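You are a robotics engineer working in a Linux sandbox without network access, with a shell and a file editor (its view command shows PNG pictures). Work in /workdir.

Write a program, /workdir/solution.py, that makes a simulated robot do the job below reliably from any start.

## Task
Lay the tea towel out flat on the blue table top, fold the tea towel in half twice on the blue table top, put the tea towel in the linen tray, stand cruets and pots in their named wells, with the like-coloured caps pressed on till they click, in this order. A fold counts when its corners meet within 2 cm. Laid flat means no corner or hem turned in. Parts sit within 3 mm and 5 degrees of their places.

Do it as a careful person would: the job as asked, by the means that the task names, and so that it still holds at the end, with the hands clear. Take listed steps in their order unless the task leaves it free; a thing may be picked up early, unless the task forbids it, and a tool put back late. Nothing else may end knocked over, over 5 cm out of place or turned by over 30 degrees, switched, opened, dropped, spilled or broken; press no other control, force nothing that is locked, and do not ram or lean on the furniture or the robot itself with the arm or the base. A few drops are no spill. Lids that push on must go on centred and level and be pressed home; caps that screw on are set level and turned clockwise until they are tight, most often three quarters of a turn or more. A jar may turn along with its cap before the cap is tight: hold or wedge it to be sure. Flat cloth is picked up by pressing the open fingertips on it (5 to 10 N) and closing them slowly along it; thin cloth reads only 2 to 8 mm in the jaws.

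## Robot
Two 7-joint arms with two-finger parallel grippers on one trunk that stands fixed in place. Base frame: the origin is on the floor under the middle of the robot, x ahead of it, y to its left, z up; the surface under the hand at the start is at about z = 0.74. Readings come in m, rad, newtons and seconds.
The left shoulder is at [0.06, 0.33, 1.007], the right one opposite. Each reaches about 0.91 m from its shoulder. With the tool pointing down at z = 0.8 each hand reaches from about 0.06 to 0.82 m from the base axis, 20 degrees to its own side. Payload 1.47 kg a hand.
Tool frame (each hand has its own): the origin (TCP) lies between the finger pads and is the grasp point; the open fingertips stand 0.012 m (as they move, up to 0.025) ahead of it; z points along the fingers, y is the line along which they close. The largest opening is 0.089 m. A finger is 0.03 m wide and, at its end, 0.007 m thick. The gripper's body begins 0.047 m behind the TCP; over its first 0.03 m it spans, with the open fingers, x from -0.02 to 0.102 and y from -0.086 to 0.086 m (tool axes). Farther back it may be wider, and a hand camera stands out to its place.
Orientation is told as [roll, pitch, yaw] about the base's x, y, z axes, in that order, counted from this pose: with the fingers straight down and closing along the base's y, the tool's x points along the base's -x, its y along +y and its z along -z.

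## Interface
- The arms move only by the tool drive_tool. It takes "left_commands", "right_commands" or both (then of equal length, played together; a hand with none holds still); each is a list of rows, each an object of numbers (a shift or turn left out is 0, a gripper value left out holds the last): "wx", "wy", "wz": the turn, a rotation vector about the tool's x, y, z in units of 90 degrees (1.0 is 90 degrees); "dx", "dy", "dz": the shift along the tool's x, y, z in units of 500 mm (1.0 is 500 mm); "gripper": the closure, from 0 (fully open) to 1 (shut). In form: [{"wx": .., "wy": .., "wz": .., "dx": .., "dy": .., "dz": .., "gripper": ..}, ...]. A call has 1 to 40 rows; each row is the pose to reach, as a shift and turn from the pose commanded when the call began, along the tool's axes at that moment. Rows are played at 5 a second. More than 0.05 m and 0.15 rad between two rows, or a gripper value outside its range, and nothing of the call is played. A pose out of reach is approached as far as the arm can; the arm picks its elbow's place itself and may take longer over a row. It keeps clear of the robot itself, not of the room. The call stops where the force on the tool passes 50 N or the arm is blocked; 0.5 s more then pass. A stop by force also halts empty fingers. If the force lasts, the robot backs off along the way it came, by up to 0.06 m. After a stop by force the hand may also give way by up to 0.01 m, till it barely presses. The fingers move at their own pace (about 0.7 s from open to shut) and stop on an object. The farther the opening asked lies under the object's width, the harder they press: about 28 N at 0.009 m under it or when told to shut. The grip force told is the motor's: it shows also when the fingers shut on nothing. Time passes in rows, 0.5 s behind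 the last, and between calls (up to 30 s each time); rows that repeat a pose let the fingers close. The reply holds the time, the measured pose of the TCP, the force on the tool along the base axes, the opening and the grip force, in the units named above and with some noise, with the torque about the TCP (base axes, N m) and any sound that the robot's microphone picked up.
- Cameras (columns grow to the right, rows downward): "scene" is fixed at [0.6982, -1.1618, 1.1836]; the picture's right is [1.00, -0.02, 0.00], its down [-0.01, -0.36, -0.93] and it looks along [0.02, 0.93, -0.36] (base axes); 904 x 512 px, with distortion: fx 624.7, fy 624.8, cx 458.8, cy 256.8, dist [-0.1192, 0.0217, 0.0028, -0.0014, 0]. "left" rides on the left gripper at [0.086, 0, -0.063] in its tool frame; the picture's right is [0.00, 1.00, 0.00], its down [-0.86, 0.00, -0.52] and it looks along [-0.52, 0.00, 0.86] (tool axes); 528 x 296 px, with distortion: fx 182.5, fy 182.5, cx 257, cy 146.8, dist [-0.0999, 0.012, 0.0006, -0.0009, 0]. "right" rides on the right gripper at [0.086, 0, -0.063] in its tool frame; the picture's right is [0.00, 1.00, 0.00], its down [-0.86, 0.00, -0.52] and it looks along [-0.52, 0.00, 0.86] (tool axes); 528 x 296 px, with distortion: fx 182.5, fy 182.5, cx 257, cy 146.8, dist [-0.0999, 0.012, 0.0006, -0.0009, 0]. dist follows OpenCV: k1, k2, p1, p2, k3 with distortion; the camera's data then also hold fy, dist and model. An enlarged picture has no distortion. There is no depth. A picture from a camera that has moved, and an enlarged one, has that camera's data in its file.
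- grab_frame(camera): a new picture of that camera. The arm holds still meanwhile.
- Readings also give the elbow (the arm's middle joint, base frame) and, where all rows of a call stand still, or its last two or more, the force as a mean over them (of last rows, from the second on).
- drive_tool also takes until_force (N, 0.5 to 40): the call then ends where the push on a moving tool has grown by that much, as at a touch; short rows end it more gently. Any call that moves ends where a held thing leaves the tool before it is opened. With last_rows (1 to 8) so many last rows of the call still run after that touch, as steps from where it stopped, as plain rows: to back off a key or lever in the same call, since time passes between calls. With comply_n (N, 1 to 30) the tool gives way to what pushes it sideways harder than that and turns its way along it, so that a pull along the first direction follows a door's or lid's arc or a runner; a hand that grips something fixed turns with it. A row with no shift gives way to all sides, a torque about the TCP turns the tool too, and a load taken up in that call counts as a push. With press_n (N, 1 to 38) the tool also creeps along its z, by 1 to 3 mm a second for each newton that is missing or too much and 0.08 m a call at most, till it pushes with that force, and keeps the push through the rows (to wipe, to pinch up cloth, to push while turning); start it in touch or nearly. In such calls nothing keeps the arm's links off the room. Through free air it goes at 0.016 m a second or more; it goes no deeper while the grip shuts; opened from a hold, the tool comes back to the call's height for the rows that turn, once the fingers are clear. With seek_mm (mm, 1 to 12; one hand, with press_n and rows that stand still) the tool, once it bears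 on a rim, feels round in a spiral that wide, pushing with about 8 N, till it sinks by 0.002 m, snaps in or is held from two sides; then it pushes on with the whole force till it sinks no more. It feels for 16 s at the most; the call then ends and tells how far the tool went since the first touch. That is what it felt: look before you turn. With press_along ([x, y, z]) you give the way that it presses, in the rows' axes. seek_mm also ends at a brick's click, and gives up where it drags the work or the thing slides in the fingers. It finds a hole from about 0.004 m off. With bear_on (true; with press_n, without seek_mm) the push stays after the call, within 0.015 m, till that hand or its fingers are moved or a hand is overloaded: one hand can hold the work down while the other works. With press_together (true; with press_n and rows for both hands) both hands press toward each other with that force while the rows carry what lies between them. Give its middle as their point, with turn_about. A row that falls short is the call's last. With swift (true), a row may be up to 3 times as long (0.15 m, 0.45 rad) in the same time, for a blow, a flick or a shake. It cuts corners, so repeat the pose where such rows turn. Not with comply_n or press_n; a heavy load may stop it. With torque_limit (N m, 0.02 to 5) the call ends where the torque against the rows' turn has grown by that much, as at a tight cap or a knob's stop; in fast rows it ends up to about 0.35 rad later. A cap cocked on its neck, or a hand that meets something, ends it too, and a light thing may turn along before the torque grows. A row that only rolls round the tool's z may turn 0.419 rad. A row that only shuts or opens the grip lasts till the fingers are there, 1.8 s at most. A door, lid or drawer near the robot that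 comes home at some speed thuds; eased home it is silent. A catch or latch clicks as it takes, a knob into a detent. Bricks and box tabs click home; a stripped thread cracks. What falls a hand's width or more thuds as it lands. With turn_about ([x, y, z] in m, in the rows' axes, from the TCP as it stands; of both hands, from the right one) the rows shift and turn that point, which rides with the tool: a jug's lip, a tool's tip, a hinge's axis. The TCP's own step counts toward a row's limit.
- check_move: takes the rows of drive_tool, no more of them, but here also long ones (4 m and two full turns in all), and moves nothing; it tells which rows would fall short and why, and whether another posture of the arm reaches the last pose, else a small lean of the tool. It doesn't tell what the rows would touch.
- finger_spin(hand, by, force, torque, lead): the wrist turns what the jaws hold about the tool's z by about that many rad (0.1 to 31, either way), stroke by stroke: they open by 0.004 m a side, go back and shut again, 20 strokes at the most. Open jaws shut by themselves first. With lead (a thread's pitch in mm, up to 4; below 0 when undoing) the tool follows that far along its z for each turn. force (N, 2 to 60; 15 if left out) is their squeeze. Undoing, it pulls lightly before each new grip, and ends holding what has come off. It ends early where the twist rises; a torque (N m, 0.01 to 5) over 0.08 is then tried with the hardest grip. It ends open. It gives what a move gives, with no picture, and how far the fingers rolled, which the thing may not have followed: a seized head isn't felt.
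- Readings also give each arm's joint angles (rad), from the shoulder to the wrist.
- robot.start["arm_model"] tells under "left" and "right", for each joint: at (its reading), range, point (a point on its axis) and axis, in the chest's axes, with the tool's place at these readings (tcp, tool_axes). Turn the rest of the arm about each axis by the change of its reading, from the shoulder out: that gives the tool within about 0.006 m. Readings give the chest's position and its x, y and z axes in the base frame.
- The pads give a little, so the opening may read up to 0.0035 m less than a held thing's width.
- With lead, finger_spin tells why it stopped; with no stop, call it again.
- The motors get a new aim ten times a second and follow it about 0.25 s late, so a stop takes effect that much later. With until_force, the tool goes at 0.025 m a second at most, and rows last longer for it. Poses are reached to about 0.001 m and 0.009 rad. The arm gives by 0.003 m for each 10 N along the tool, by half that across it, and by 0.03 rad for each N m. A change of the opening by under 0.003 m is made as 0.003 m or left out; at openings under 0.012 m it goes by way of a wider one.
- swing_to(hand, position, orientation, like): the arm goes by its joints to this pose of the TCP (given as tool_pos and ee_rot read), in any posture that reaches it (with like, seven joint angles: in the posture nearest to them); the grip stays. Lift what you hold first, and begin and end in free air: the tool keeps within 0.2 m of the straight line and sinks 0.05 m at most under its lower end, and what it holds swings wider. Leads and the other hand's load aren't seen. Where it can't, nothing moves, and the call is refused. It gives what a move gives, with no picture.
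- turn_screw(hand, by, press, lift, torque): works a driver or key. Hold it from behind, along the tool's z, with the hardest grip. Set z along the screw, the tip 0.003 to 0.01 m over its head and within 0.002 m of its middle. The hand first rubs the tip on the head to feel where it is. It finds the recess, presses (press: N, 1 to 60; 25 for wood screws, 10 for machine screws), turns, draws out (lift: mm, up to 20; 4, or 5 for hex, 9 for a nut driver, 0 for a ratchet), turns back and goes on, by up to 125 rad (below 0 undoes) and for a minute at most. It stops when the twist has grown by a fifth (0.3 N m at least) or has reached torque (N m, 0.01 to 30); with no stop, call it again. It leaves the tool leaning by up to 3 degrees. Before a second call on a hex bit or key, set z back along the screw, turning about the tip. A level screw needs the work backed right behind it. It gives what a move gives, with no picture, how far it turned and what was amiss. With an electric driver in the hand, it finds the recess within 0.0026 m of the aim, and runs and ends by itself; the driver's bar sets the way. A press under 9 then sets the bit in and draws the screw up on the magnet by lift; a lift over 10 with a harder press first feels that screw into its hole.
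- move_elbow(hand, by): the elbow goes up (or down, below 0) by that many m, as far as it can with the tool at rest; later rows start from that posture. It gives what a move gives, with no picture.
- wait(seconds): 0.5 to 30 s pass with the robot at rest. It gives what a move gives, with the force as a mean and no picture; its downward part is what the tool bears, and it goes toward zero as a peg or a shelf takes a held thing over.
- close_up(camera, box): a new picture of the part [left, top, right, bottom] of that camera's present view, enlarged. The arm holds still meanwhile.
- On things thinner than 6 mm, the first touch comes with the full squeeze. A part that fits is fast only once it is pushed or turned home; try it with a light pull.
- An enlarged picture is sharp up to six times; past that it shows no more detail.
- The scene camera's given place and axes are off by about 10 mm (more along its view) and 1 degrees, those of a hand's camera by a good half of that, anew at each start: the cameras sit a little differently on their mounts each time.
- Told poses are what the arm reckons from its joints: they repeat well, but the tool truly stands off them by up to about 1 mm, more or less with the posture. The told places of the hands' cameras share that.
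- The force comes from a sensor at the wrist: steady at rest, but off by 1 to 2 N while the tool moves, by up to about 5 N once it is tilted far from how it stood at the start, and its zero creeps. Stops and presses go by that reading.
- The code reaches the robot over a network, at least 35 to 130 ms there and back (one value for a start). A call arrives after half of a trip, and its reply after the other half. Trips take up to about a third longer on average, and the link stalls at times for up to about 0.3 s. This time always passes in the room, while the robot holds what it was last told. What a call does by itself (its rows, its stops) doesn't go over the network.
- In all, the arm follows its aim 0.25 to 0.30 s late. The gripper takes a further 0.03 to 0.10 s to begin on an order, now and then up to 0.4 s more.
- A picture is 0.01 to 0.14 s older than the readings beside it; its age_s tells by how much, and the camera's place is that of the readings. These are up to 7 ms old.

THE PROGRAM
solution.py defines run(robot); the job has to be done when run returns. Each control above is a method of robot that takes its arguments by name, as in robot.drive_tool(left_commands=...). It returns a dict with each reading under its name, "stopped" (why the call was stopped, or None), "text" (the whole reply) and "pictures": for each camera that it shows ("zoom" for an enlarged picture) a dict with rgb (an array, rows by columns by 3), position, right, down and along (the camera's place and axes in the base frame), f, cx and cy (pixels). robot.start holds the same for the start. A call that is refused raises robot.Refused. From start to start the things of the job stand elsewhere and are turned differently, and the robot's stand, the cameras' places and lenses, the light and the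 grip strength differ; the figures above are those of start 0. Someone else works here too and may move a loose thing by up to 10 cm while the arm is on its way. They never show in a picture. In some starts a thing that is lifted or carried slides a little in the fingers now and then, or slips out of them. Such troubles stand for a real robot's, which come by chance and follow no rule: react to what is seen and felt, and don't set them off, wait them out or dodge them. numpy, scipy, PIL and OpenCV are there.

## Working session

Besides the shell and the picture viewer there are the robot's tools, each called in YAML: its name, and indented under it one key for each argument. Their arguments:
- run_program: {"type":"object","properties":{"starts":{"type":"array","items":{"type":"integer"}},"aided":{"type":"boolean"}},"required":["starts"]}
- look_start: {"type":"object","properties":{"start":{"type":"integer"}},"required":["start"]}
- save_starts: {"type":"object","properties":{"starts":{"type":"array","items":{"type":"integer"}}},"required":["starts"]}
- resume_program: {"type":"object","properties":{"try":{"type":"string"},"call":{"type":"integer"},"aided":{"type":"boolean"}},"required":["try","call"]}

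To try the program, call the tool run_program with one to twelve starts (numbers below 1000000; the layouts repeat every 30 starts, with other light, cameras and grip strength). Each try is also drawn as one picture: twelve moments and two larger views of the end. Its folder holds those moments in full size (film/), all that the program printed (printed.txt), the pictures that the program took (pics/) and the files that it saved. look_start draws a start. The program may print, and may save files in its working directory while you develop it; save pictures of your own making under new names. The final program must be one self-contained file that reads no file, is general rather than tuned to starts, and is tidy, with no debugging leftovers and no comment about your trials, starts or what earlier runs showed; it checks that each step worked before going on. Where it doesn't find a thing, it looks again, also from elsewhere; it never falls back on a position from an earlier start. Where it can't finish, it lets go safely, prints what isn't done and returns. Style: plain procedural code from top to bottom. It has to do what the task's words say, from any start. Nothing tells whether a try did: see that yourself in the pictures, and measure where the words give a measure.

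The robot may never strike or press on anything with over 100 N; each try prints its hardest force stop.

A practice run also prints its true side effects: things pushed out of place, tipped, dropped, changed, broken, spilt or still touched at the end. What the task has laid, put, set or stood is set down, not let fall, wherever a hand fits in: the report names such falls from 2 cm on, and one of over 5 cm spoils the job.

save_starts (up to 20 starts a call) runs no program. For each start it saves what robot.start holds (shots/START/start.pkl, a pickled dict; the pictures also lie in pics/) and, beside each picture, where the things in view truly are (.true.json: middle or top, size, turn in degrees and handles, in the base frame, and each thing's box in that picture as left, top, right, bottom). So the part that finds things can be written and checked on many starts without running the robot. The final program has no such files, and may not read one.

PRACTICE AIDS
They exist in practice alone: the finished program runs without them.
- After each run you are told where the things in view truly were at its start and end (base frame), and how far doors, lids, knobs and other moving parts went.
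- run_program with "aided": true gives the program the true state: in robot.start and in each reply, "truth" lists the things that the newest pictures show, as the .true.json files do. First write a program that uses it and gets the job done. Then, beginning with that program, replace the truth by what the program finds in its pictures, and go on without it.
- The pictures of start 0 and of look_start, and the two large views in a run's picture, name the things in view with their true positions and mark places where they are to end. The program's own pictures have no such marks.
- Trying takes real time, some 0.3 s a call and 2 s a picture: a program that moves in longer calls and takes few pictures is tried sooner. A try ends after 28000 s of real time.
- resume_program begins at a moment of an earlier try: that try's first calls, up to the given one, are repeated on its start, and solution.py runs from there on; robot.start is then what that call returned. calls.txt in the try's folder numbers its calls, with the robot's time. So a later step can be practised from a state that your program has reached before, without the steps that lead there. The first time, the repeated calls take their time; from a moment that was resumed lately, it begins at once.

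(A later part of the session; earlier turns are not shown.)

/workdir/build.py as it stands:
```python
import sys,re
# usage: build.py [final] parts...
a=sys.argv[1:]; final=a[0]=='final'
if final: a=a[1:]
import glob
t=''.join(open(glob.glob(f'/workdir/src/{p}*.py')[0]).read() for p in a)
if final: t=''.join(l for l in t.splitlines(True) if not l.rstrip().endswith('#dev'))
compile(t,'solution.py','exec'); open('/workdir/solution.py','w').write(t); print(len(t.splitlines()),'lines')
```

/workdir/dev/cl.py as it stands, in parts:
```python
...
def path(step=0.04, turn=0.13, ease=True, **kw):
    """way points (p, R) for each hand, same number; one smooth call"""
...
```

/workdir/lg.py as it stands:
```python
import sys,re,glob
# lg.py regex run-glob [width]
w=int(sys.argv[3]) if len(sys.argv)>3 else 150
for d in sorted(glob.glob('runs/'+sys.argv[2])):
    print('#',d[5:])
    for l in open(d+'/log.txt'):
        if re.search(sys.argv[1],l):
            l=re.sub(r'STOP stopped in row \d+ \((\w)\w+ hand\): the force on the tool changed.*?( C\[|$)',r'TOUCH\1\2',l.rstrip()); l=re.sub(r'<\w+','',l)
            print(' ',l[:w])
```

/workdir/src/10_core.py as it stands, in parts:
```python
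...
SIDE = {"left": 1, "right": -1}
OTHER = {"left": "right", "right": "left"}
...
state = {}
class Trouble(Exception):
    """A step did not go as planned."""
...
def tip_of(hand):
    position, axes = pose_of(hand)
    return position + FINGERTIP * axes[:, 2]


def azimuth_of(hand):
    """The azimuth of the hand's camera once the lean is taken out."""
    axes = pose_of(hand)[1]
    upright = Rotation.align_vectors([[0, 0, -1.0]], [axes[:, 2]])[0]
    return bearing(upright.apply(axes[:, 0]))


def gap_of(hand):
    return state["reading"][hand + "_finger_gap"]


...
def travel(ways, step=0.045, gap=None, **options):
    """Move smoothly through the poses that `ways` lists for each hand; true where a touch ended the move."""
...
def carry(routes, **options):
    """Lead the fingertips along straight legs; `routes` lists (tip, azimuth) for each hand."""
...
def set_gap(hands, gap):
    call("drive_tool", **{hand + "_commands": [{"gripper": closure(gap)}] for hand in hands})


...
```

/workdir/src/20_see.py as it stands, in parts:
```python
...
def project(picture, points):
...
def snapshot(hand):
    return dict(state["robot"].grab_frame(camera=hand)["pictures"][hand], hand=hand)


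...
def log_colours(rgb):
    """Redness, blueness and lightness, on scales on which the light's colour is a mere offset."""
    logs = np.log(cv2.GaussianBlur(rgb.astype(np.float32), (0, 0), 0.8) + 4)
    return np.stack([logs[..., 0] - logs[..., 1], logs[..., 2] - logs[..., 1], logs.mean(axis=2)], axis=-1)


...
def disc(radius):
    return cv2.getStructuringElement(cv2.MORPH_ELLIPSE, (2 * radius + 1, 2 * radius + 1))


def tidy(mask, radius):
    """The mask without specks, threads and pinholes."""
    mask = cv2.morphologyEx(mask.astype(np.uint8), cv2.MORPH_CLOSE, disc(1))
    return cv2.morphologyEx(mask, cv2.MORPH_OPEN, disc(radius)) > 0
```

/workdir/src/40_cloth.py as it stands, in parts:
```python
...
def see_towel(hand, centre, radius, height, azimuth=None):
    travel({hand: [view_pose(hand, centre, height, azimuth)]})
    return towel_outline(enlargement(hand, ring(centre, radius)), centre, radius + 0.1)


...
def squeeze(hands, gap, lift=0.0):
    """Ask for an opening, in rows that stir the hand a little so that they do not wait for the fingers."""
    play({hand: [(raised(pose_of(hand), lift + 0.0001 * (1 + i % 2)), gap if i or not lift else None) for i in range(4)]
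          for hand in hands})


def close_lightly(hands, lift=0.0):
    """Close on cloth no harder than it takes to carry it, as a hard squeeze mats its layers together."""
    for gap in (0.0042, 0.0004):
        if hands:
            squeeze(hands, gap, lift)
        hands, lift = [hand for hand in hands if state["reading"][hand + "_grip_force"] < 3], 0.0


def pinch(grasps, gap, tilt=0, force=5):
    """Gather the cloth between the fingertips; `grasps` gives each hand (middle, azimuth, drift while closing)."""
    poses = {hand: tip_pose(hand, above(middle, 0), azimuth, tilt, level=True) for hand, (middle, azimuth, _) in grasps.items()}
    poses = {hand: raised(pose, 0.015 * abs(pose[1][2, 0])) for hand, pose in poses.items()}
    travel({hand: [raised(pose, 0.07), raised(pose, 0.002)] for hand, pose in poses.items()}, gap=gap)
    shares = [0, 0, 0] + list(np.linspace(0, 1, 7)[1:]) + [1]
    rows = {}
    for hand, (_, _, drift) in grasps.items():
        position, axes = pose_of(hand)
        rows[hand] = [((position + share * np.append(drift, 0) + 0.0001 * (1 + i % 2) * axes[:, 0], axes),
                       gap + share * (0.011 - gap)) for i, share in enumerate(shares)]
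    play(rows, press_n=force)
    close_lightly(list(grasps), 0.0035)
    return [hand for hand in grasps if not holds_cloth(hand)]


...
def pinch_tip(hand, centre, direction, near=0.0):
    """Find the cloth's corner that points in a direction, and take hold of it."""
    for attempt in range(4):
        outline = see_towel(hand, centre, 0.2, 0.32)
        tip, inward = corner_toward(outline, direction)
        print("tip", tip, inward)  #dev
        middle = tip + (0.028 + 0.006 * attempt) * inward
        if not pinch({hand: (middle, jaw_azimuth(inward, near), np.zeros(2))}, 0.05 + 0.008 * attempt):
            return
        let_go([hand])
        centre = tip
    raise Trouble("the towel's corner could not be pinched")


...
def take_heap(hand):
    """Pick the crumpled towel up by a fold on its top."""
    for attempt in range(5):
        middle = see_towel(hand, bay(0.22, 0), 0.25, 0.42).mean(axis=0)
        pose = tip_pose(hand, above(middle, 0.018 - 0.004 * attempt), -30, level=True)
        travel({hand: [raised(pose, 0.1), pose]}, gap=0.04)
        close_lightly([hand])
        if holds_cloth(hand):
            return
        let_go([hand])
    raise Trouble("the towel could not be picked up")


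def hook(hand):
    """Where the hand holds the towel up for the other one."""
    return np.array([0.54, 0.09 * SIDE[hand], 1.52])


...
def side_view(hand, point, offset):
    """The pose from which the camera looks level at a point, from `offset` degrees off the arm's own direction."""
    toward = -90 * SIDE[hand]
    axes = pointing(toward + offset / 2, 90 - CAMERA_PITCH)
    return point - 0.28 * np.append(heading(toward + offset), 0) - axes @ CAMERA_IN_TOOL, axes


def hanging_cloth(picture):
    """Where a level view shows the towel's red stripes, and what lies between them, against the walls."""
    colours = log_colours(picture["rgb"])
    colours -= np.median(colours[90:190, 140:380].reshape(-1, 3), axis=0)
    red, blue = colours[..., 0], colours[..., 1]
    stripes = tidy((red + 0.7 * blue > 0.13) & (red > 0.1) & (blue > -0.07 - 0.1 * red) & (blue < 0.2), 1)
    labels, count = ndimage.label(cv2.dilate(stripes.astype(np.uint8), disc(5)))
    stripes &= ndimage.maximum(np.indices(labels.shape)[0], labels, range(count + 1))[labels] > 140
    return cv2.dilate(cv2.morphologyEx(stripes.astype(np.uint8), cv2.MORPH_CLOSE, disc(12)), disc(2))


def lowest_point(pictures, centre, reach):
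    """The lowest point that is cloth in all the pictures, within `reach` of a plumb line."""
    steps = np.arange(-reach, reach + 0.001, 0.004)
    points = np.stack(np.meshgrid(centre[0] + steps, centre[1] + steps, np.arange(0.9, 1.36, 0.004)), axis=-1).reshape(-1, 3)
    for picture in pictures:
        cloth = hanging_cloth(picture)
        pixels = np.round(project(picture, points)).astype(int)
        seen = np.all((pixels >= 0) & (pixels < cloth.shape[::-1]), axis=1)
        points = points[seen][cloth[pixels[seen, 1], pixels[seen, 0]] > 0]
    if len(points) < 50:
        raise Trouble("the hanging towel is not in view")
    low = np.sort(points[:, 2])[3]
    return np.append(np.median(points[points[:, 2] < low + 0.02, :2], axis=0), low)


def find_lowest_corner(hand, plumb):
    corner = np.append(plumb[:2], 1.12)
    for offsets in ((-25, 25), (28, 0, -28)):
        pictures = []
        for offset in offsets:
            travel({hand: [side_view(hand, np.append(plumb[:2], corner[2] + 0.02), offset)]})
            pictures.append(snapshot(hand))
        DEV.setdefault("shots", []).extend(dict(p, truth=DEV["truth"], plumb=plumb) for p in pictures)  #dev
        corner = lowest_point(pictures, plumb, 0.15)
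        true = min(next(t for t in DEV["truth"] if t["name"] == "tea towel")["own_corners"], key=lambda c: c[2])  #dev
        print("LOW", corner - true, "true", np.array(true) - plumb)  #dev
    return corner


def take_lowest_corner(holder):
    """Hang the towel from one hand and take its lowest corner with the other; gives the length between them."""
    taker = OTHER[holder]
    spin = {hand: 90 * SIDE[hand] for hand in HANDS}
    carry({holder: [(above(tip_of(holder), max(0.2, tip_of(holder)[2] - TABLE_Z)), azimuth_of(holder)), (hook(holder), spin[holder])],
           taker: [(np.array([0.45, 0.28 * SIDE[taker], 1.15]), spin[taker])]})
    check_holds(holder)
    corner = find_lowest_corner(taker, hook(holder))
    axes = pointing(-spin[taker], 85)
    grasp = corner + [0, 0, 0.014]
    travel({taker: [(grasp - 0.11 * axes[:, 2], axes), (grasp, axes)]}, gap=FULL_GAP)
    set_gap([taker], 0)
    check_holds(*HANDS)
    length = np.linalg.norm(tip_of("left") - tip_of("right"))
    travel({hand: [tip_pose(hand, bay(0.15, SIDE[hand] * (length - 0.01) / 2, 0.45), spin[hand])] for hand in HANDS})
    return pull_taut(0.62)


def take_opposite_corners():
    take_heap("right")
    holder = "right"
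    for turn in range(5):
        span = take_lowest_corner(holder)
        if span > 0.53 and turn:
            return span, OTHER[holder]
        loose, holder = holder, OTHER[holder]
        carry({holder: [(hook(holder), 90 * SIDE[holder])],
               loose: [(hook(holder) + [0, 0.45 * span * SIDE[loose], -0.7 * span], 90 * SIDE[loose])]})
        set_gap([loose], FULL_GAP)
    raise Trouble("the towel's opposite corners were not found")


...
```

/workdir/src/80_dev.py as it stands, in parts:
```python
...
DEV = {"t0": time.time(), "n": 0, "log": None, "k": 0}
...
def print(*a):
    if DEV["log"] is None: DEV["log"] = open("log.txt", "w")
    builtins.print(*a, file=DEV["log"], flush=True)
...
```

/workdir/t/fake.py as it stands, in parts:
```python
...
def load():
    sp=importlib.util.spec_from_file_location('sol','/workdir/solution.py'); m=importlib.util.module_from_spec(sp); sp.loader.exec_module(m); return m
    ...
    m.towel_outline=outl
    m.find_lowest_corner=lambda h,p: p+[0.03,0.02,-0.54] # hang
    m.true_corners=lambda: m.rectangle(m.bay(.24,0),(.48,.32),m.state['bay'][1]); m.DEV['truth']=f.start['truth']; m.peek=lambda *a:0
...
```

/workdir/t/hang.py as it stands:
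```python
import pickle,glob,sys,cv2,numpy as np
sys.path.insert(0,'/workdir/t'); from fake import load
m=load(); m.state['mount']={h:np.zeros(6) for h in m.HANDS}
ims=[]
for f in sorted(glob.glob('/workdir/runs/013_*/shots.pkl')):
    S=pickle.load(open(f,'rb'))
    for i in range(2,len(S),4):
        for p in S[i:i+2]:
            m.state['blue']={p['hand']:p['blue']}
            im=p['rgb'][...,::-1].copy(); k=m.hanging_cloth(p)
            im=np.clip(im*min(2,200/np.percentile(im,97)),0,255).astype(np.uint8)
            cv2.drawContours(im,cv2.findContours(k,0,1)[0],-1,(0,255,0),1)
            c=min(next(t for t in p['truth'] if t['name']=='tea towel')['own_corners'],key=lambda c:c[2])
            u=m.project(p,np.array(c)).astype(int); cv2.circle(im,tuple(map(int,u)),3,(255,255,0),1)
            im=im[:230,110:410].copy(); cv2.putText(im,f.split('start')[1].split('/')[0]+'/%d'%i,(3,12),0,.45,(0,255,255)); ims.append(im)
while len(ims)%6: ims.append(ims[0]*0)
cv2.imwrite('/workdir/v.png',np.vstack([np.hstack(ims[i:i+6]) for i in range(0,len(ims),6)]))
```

View /workdir/v.png

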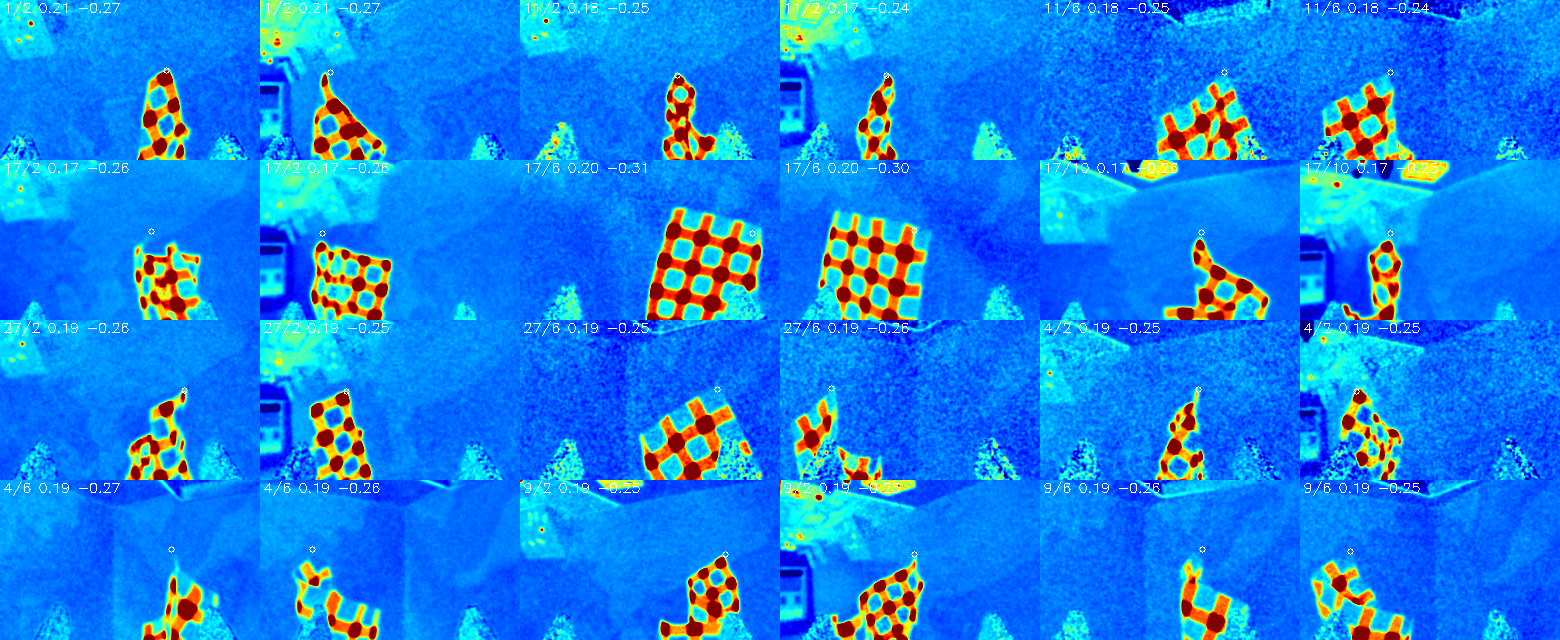

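```bash
cd /workdir && python3 lg.py 'LOW|set_gap|pull_taut|take_short|tip |squeeze|TROUBLE' '016_start1' 200 | sed 's/ F\[[^]]*\]//g; s/ t[0-9]*\/[0-9]*//'; sed -i "s/glob.glob('\/workdir\/runs\/013_\*\/shots.pkl')/glob.glob('\/workdir\/runs\/%s\/shots.pkl'%sys.argv[1])/; s/S=pickle.load(open(f,'rb'))/S=[p for p in pickle.load(open(f,'rb')) if 'plumb' in p]/; s/for i in range(2,len(S),4)/for i in range(2,len(S),5)/; s/S\[i:i+2\]/S[i:i+3]/; /state\['blue'\]/d" t/hang.py; python3 t/hang.py 016_start1; python3 - <<'E'
import cv2,glob,numpy as np
a=cv2.imread('/workdir/v.png'); b=cv2.imread(sorted(glob.glob('/workdir/runs/016_start1/o*.png'))[-1]); b=cv2.resize(b,(a.shape[0],a.shape[0]))
cv2.imwrite('/workdir/v.png',np.hstack([a,b]))
E
```

```text
# 016_start1
  8 squeeze R[588,93,784] g11.5/20 C[[331,22,2],[250,66,1],[81,-57,38],[164,26,37]] o0.17
  LOW [-0.014  0.005  0.004] true [-0.008 -0.039 -0.364]
  LOW [-0.012  0.006  0.   ] true [-0.01  -0.04  -0.364]
  21 set_gap L[518,-124,1170] g1.5/28 C[[107,-207,418],[94,-214,428],[122,-113,622],[109,-156,789]] o0.13
  23 pull_taut L[557,244,1215] g1.5/28 R[556,-106,1214] g10.7/28 TOUCHr C[[147,185,461],[137,55,250],[178,-123,289],[144,-155,456]] o0.13
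  25 set_gap R[533,-72,1299] g88.8/0 C[[122,36,781],[97,36,542],[84,0,264],[190,-21,370]] o0.07
  LOW [ 0.024 -0.02   0.04 ] true [-0.058 -0.026 -0.516]
  LOW [ 0.011 -0.031  0.052] true [-0.057 -0.023 -0.516]
  38 set_gap R[494,36,1070] g2.2/28 C[[123,34,780],[81,40,543],[81,1,263],[169,25,364]] o0.06
  40 pull_taut L[560,328,1215] g1.5/28 R[558,-190,1215] g2.2/28 TOUCHl C[[150,268,462],[159,110,254],[145,-321,429],[149,-190,352]] o0.11
  42 set_gap L[540,142,1182] g88.4/0 C[[64,-65,344],[146,-109,397],[146,-201,732],[177,-146,706]] o0.10
  LOW [-0.02   0.     0.002] true [-0.07   0.038 -0.442]
  LOW [-0.016  0.     0.006] true [-0.07   0.038 -0.442]
  55 set_gap L[454,-52,1097] g1.9/28 C[[44,-102,344],[157,-135,399],[145,-202,733],[181,-138,707]] o0.09
  57 pull_taut L[560,322,1215] g1.9/28 R[556,-182,1215] g2.2/28 TOUCHl C[[150,266,495],[162,102,235],[145,-313,428],[150,-182,351]] o0.13
  59 set_gap R[540,-136,1193] g88.8/0 C[[96,52,793],[151,-83,551],[79,67,283],[90,-113,404]] o0.09
  LOW [ 0.012 -0.002  0.035] true [-0.074  0.    -0.499]
  LOW [-0.001 -0.004  0.035] true [-0.073  0.002 -0.499]
  72 set_gap R[465,88,1070] g1.9/3 C[[96,51,793],[180,-23,543],[57,56,282],[150,-68,396]] o0.08
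  74 pull_taut L[560,341,1214] g1.9/28 R[558,-202,1214] g1.9/3 TOUCHr C[[150,285,494],[149,106,245],[142,-312,434],[153,-142,299]] o0.11
  75 take_short_side L[710,330,875] g1.9/29 R[710,-188,876] g1.9/4 C[[301,274,155],[154,113,1],[293,-302,98],[225,-145,1]] o0.27
  76 take_short_side L[710,191,805] g1.9/28 C[[301,135,85],[164,100,1],[294,-303,98],[215,-164,1]] o0.31
  77 set_gap L[710,190,805] g50.3/0 C[[334,31,48],[164,100,1],[294,-303,98],[215,-164,1]] o0.32
  79 see_towel L[496,53,974] g50.3/0 C[[333,31,48],[164,100,1],[294,-303,98],[215,-164,1]] o0.32
  tip [ 0.638 -0.103] [0.791 0.612]
  81 pinch L[658,-84,770] g50.3/0 C[[317,16,49],[166,92,1],[293,-303,99],[210,-175,1]] o0.32
  82 pinch L[659,-84,768] g11.1/3 C[[310,1,47],[166,86,1],[294,-304,100],[225,-160,1]] o0.32
  83 squeeze L[659,-84,770] g5.6/4 C[[310,1,47],[166,86,1],[293,-304,100],[227,-162,1]] o0.31
  84 take_short_side L[532,91,1016] g4.1/0 R[658,-109,1018] g1.9/4 STOP stopped in row 9 (left hand): the held thing left the tool; the commanded pose is now the  C[[267,-37,
  TROUBLE stopped in row 9 (left hand): the held thing left the tool; the commanded pose is now the measured one
```

View /workdir/v.png

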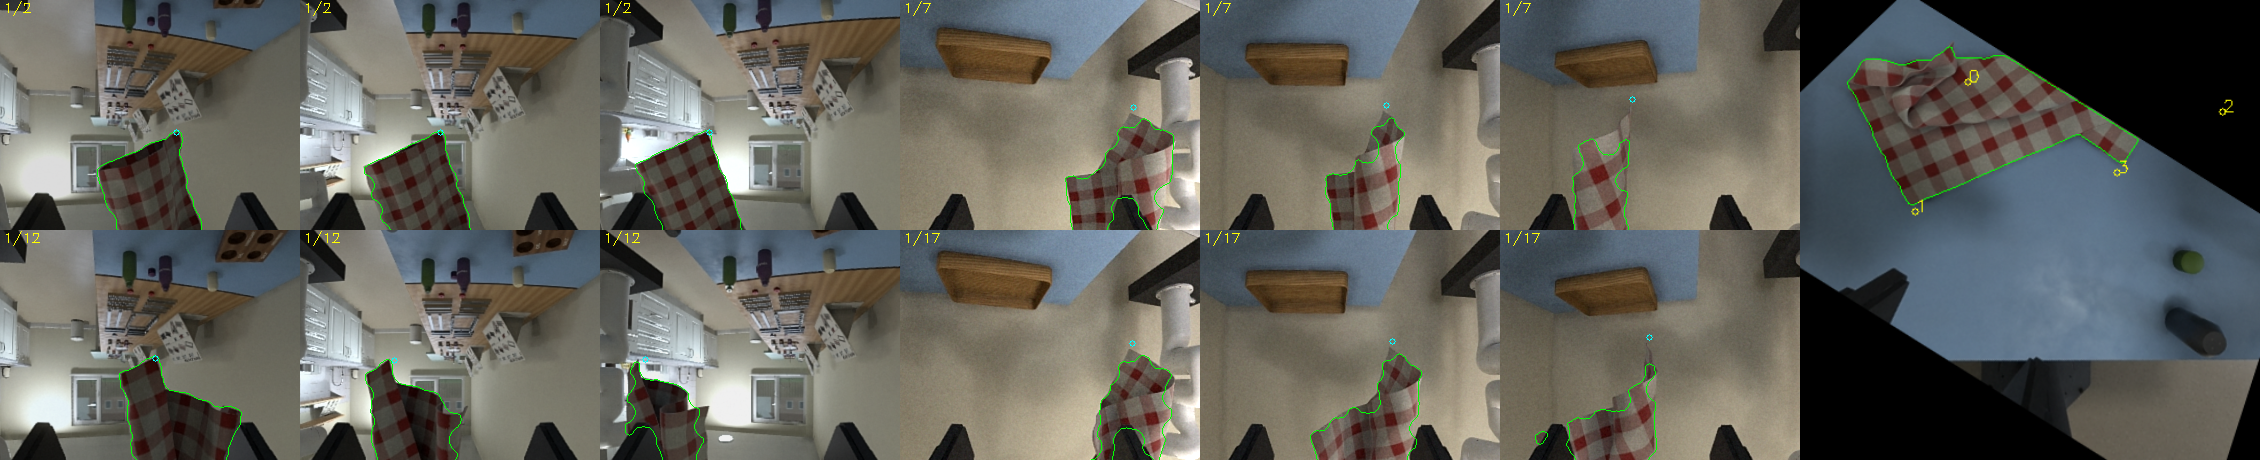

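```bash
cd /workdir && python3 - <<'E'
p='/workdir/src/40_cloth.py'; t=open(p).read()
a=t.index("def hanging_cloth"); b=t.index("def take_lowest_corner")
t=t[:a]+'''def hanging_cloth(picture):
    """Where a level view shows the towel's stripes against the walls, and where their dark red crossings."""
    colours = log_colours(picture["rgb"])
    colours -= np.median(colours[90:190, 140:380].reshape(-1, 3), axis=0)
    red, blue = colours[..., 0], colours[..., 1]
    reddish = (red > 0.07) & (blue > -0.07 - 0.1 * red) & (blue < 0.2)
    stripes = tidy(reddish & (red + 0.7 * blue > 0.13), 1)
    labels, count = ndimage.label(cv2.dilate(stripes.astype(np.uint8), disc(5)))
    stripes &= ndimage.maximum(np.indices(labels.shape)[0], labels, range(count + 1))[labels] > 140
    stripes = ndimage.binary_dilation(stripes, iterations=14, mask=reddish & (red + 0.7 * blue > 0.08))
    return cv2.dilate(cv2.morphologyEx(stripes.astype(np.uint8), cv2.MORPH_CLOSE, disc(12)), disc(2)), stripes & (red > 0.55)


def lowest_point(pictures, plumb):
    """The lowest point near a plumb line that is cloth in all the pictures.

    A pale corner hardly shows against the wall, so it is taken to reach a little lower than its stripes."""
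    steps = np.arange(-0.15, 0.151, 0.004)
    points = np.stack(np.meshgrid(plumb[0] + steps, plumb[1] + steps, np.arange(0.9, 1.36, 0.004)), axis=-1).reshape(-1, 3)
    masks = [hanging_cloth(picture) for picture in pictures]
    for picture, (cloth, _) in zip(pictures, masks):
        pixels = np.round(project(picture, points)).astype(int)
        seen = np.all((pixels >= 0) & (pixels < cloth.shape[::-1]), axis=1)
        points = points[seen][cloth[pixels[seen, 1], pixels[seen, 0]] > 0]
    if len(points) < 50:
        raise Trouble("the hanging towel is not in view")
    low = np.sort(points[:, 2])[3]
    tip = np.append(np.median(points[points[:, 2] < low + 0.015, :2], axis=0), low)
    for picture, (_, crossings) in zip(pictures, masks):
        if np.any(np.linalg.norm(np.argwhere(crossings)[:, ::-1] - project(picture, tip), axis=1) < 6):
            return tip
    return tip - [0, 0, 0.016]


def find_lowest_corner(holder):
    """Look at the hanging towel from the side, lower it to a handy height and look again."""
    hand, plumb = OTHER[holder], hook(holder)

    def look(point, offsets):
        pictures = []
        for offset in offsets:
            travel({hand: [side_view(hand, point, offset)]})
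            pictures.append(snapshot(hand))
        DEV.setdefault("shots", []).extend(dict(p, truth=DEV["truth"], plumb=plumb) for p in pictures)  #dev
        return lowest_point(pictures, plumb)

    corner = look(np.append(plumb[:2], 1.14), (-25, 25))
    if corner[2] > 1.05:
        carry({holder: [(plumb - [0, 0, corner[2] - 1.02], azimuth_of(holder))]})
    corner = look(np.array([np.clip(corner[0], 0.47, 0.54), np.clip(corner[1], plumb[1] - 0.03, plumb[1] + 0.03), 1.035]), (28, 0, -28))
    true = min(next(t for t in DEV["truth"] if t["name"] == "tea towel")["own_corners"], key=lambda c: c[2])  #dev
    print("LOW", corner - true, "true", np.array(true) - plumb)  #dev
    return corner


'''+t[b:]
t=t.replace("corner = find_lowest_corner(taker, hook(holder))","corner = find_lowest_corner(holder)")
t=t.replace("np.array([0.54, 0.09 * SIDE[hand], 1.52])","np.array([0.52, 0.09 * SIDE[hand], 1.52])")
t=t.replace("grasp = corner + [0, 0, 0.014]","grasp = corner + [0, 0, 0.016]")
t=t.replace("    set_gap([taker], 0)\n","    close_firmly([taker])\n")
t=t.replace('''def close_lightly(hands, lift=0.0):
    """Close on cloth no harder than it takes to carry it, as a hard squeeze mats its layers together."""
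    for gap in (0.0042, 0.0004):
        if hands:
            squeeze(hands, gap, lift)
        hands, lift = [hand for hand in hands if state["reading"][hand + "_grip_force"] < 3], 0.0
''','''def close_firmly(hands, lift=0.0, force=15):
    """Close on cloth in stages till the grip is this strong, as the cloth gives way bit by bit."""
    for gap in (0.0042, 0.0004, 0.0):
        if hands:
            squeeze(hands, gap, lift)
        hands, lift = [hand for hand in hands if state["reading"][hand + "_grip_force"] < force or gap_of(hand) > 0.006 > force / 1000 - 0.002], 0.0
''')
t=t.replace(''' < force or gap_of(hand) > 0.006 > force / 1000 - 0.002], 0.0''',''' < force], 0.0''')
t=t.replace("    close_lightly(list(grasps), 0.0035)\n","    squeeze(list(grasps), 0.0042, 0.0035)\n    set_gap(list(grasps), 0)\n")
t=t.replace("        close_lightly([hand])\n","        close_firmly([hand], force=3)\n")
t=t.replace("    close_firmly([taker])\n","    squeeze([taker], 0.0042)\n    set_gap([taker], 0)\n")
t=t.replace("""        if span > 0.53 and turn:
            return span, OTHER[holder]""","""        if span > 0.52 and turn:
            return span, holder""")
t=t.replace("see_towel(hand, centre, 0.2, 0.32)","see_towel(hand, centre, 0.22, 0.34)")
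open(p,'w').write(t)
t=open('/workdir/t/fake.py').read()
t=t.replace("m.find_lowest_corner=lambda h,p: p+[0.03,0.02,-0.54] # hang","m.lowest_point=lambda P,p: m.tip_of('left' if p[1]>0 else 'right')+[0.05,0.02,-0.3 if f.r['t']<25 else -0.54] # hang")
open('/workdir/t/fake.py','w').write(t)
E
python3 build.py 10 20 40 80 90; python3 t/fake.py 4 7 2>&1 | tail; cat > t/hang3.py <<'E'
import pickle,glob,sys,cv2,numpy as np,time
sys.path.insert(0,'/workdir/t'); from fake import load
m=load(); m.state['mount']={h:np.zeros(6) for h in m.HANDS}
for g,n in (('013_*',4),('016_start1',5)):
  for f in sorted(glob.glob('/workdir/runs/%s/shots.pkl'%g)):
    S=[p for p in pickle.load(open(f,'rb')) if 'plumb' in p]
    for i in range(0,len(S),n):
        C=np.array(next(t for t in S[i+3]['truth'] if t['name']=='tea towel')['own_corners']); k=np.argmin(C[:,2])
        print(f.split('start')[1].split('/')[0],'c',k,*[np.round(1000*(m.lowest_point(P,S[i]['plumb'])-C[k])) for P in (S[i+2:i+n],)],end=' | ')
E
python3 t/hang3.py
```

```text
775 lines
4 bay (np.float64(0.04), array([0.36, 0.  ]), 0) (0.3350000000000001, -0.5950000000000001) t 139.89999999999998 []
FAR right [ 0.896 -0.107  0.77 ]
7 bay (np.float64(0.038799999999999994), array([0.46, 0.06]), 0) (0.43500000000000005, -0.49500000000000005) t 142.9 []
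1 c 0 [-7. -3. -1.] | 11 c 0 [ 4.  0. -2.] | 11 c 2 [  4. -23.  -3.] | 17 c 0 [23.  6.  2.] | 17 c 3 [155.  71. -57.] | 17 c 0 [-5. -3. 10.] | 27 c 0 [-3. -7. -2.] | 27 c 2 [ 16. -10.  -4.] | 4 c 0 [11. -8.  0.] | 4 c 2 [-7.  1. 30.] | 9 c 0 [  7. -17.   7.] | 9 c 2 [ 10. -13.  -3.] | 1 c 0 [-12.   6.   0.] | 1 c 2 [  7. -15.  40.] | 1 c 0 [-16.   4.   2.] | 1 c 2 [-1.  0. 11.] | 
```

```bash
cd /workdir && ls && wc -l src/* && cat src/10_core.py
```

```text
build.py
dev
lay.png
lay.py
lg.py
m0.png
m1.png
m2.png
mont.py
om.py
ortho.py
pics
room.py
runs
shots
sl.py
sm.py
solution.py
src
start0
t
tab.py
v.png
zm.py
  250 src/10_core.py
   94 src/20_see.py
  347 src/40_cloth.py
   64 src/80_dev.py
   20 src/90_exp.py
   24 src/91_data.py
   18 src/92_dry.py
  817 total
"""Spread, fold and put away the tea towel, then fill the cruet stand and cap the cruets."""
import itertools
import math

import cv2
import numpy as np
from scipy import ndimage
from scipy.optimize import least_squares
from scipy.spatial.transform import Rotation

HANDS = ("left", "right")
SIDE = {"left": 1, "right": -1}
OTHER = {"left": "right", "right": "left"}
SHOULDER = {"left": np.array([0.06, 0.33, 1.007]), "right": np.array([0.06, -0.33, 1.007])}
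TOOL_DOWN = np.diag([-1.0, 1.0, -1.0])
CAMERA_IN_TOOL = np.array([0.086, 0.0, -0.063])
CAMERA_PITCH = 31.1
FINGERTIP = 0.025
FULL_GAP = 0.089
TABLE_Z = 0.74

state = {}


class Trouble(Exception):
    """A step did not go as planned."""


# ---------------------------------------------------------------- geometry

def unit(vector):
    return np.asarray(vector, float) / (np.linalg.norm(vector) + 1e-12)


def heading(degrees):
    return np.array([math.cos(math.radians(degrees)), math.sin(math.radians(degrees))])


def bearing(vector):
    return math.degrees(math.atan2(vector[1], vector[0]))


def wrap(degrees, period=360):
    return (degrees + period / 2) % period - period / 2


def above(point, height):
    """The point at this height over the table top."""
    return np.array([point[0], point[1], TABLE_Z + height])


def distance(a, b):
    return float(np.linalg.norm(np.asarray(a)[:2] - np.asarray(b)[:2]))


def rectangle(centre, size, yaw):
    along, across = heading(yaw) * size[0] / 2, heading(yaw + 90) * size[1] / 2
    return np.array([centre[:2] + i * along + j * across for i, j in ((-1, 1), (-1, -1), (1, -1), (1, 1))])


def separation(first, second):
    """The gap between two convex outlines; below zero where they overlap."""
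    gaps = []
    for one, two in ((first, second), (second, first)):
        for a, b in zip(one, np.roll(one, -1, axis=0)):
            if distance(a, b) > 1e-9:
                normal = unit([b[1] - a[1], a[0] - b[0]])
                normal *= np.sign(normal @ (a - one.mean(axis=0)))
                gaps.append(((two - a) @ normal).min())
    return max(gaps)


def lean(tilt, toward):
    """The turn that swings downward fingers by `tilt` toward an azimuth."""
    return Rotation.from_rotvec(np.append(heading(toward - 90), 0) * math.radians(tilt)).as_matrix()


def attitude(azimuth, tilt=0.0):
    """Tool axes with the camera on the side `azimuth` and the fingers leaning that way by `tilt`."""
    return lean(tilt, azimuth) @ Rotation.from_euler("z", azimuth + 180, degrees=True).as_matrix() @ TOOL_DOWN


def outward(hand, point):
    return bearing(np.asarray(point)[:2] - SHOULDER[hand][:2])


def wrist_offset(hand, pose):
    """From the shoulder to the wrist, for a pose of the tool."""
    along = pose[1][:, 2]
    offset = pose[0] - 0.247 * along - SHOULDER[hand]
    return offset - 0.076 * unit(offset - along * (offset @ along))


def too_far(hand, pose, limit=0.615):
    return np.linalg.norm(wrist_offset(hand, pose)) > limit


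def too_near(hand, pose):
    offset = wrist_offset(hand, pose)
    return offset[:2] @ heading(outward(hand, pose[0])) < 0.19 - max(0.0, offset[2] - 0.15) / 2


def tip_pose(hand, tip, azimuth, tilt=0, level=False):
    """The pose with the shut fingertips at `tip`, leaning outward by `tilt` or as far as the reach asks.

    With `level` both fingertips stay equally high."""
    toward = outward(hand, tip)
    if level:
        toward = azimuth if abs(wrap(azimuth - toward)) <= 90 else azimuth + 180

    def leaning(angle):
        axes = lean(angle, toward) @ attitude(azimuth)
        return np.asarray(tip) - FINGERTIP * axes[:, 2], axes

    def stretch(angle):
        return np.linalg.norm(wrist_offset(hand, leaning(angle)))

    while too_far(hand, leaning(tilt)) and tilt < 85 and stretch(tilt + 1) < stretch(tilt) - 0.0004:
        tilt += 1
    while too_near(hand, leaning(tilt)) and tilt > -25:
        tilt -= 1
    return leaning(tilt)


def raised(pose, height):
    return pose[0] + [0, 0, height], pose[1]


# ---------------------------------------------------------------- moving

def call(control, **arguments):
    """Use a control that moves or waits, and keep its readings."""
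    state["reading"] = getattr(state["robot"], control)(**arguments)
    return state["reading"]


def pose_of(hand):
    reading = state["reading"]
    axes = Rotation.from_euler("xyz", reading[hand + "_ee_rot"]).as_matrix() @ TOOL_DOWN
    return np.array(reading[hand + "_tool_pos"], float), axes


def tip_of(hand):
    position, axes = pose_of(hand)
    return position + FINGERTIP * axes[:, 2]


def azimuth_of(hand):
    """The azimuth of the hand's camera once the lean is taken out."""
    axes = pose_of(hand)[1]
    upright = Rotation.align_vectors([[0, 0, -1.0]], [axes[:, 2]])[0]
    return bearing(upright.apply(axes[:, 0]))


def gap_of(hand):
    return state["reading"][hand + "_finger_gap"]


def closure(gap):
    return float(np.clip(1 - gap / FULL_GAP, 0, 1))


def row_to(origin, pose, gap=None):
    shift = origin[1].T @ (pose[0] - origin[0]) / 0.5
    turn = Rotation.from_matrix(origin[1].T @ pose[1]).as_rotvec() / (math.pi / 2)
    row = dict(zip(("dx", "dy", "dz", "wx", "wy", "wz"), map(float, np.append(shift, turn))))
    if gap is not None:
        row["gripper"] = closure(gap)
    return row


def between(a, b, share):
    turn = Rotation.from_matrix(a[1].T @ b[1]).as_rotvec()
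    return a[0] + share * (b[0] - a[0]), a[1] @ Rotation.from_rotvec(share * turn).as_matrix()


def play(rows, **options):
    """Play rows, given for each hand as a list of (pose, gap)."""
    return call("drive_tool", **{hand + "_commands": [row_to(pose_of(hand), *row) for row in hand_rows]
                                 for hand, hand_rows in rows.items()}, **options)


def travel(ways, step=0.045, gap=None, **options):
    """Move smoothly through the poses that `ways` lists for each hand; true where a touch ended the move."""
    ways = {hand: [pose_of(hand)] + list(way) for hand, way in ways.items()}
    legs = max(len(way) for way in ways.values()) - 1
    ways = {hand: way + [way[-1]] * (legs + 1 - len(way)) for hand, way in ways.items()}
    costs = [1e-6 + max(max(np.linalg.norm(way[i + 1][0] - way[i][0]) / step,
                            Rotation.from_matrix(way[i][1].T @ way[i + 1][1]).magnitude() / 0.135)
                        for way in ways.values()) for i in range(legs)]
    marks = np.append(0, np.cumsum(costs))
    pace = np.concatenate([[0.5], np.ones(max(0, math.ceil(marks[-1] - 1.25))), [0.5, 0.25]])
    if marks[-1] < 0.5:
        pace = np.ones(1)
    stations = np.interp(np.cumsum(pace) / pace.sum() * marks[-1], marks, np.arange(legs + 1))
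    for first in range(0, len(stations), 40):
        rows = {hand: [] for hand in ways}
        for station in stations[first:first + 40]:
            leg = min(int(station), legs - 1)
            for hand, way in ways.items():
                rows[hand].append((between(way[leg], way[leg + 1], station - leg), gap))
        stopped = play(rows, **options)["stopped"]
        if stopped and "until_force" in options and "as much as was asked" in stopped:
            return True
        if stopped:
            raise Trouble(stopped)
        for hand in ways:
            if np.linalg.norm(pose_of(hand)[0] - rows[hand][-1][0][0]) > 0.012:
                raise Trouble(f"the {hand} hand did not get where it was sent")
    return False


def carry(routes, **options):
    """Lead the fingertips along straight legs; `routes` lists (tip, azimuth) for each hand."""
    routes = {hand: [(tip_of(hand), azimuth_of(hand))] + list(route) for hand, route in routes.items()}
    ways = {hand: [] for hand in routes}
    for leg in range(max(len(route) for route in routes.values()) - 1):
        ends = {hand: (route[min(leg, len(route) - 1)], route[min(leg + 1, len(route) - 1)])
                for hand, route in routes.items()}
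        pieces = 1 + int(max(np.linalg.norm(b[0] - a[0]) / 0.12 + abs(b[1] - a[1]) / 90 for a, b in ends.values()))
        for share in np.arange(1, pieces + 1) / pieces:
            for hand, (a, b) in ends.items():
                ways[hand].append(tip_pose(hand, a[0] + share * (b[0] - a[0]), a[1] + share * (b[1] - a[1])))
    return travel(ways, **options)


def set_gap(hands, gap):
    call("drive_tool", **{hand + "_commands": [{"gripper": closure(gap)}] for hand in hands})


def rest_pose(hand):
    return np.array([0.42, 0.36 * SIDE[hand], 1.12]), attitude(0, 5)


def unfold_arms():
    """Bring both arms into the posture that reaches all over the table."""
    for hand in ("right", "left"):
        position, axes = rest_pose(hand)
        call("swing_to", hand=hand, position=position.tolist(), like=[0, -0.3, 0, 1.9, 0, 1.3, 0],
             orientation=Rotation.from_matrix(axes @ TOOL_DOWN).as_euler("xyz").tolist())


def rise(hands, height):
    """Lift the hands straight up till their fingertips are at least this high."""
    routes = {hand: [(above(tip_of(hand), height), azimuth_of(hand))]
              for hand in hands if tip_of(hand)[2] < TABLE_Z + height - 0.01}
    if routes:
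        carry(routes)
```

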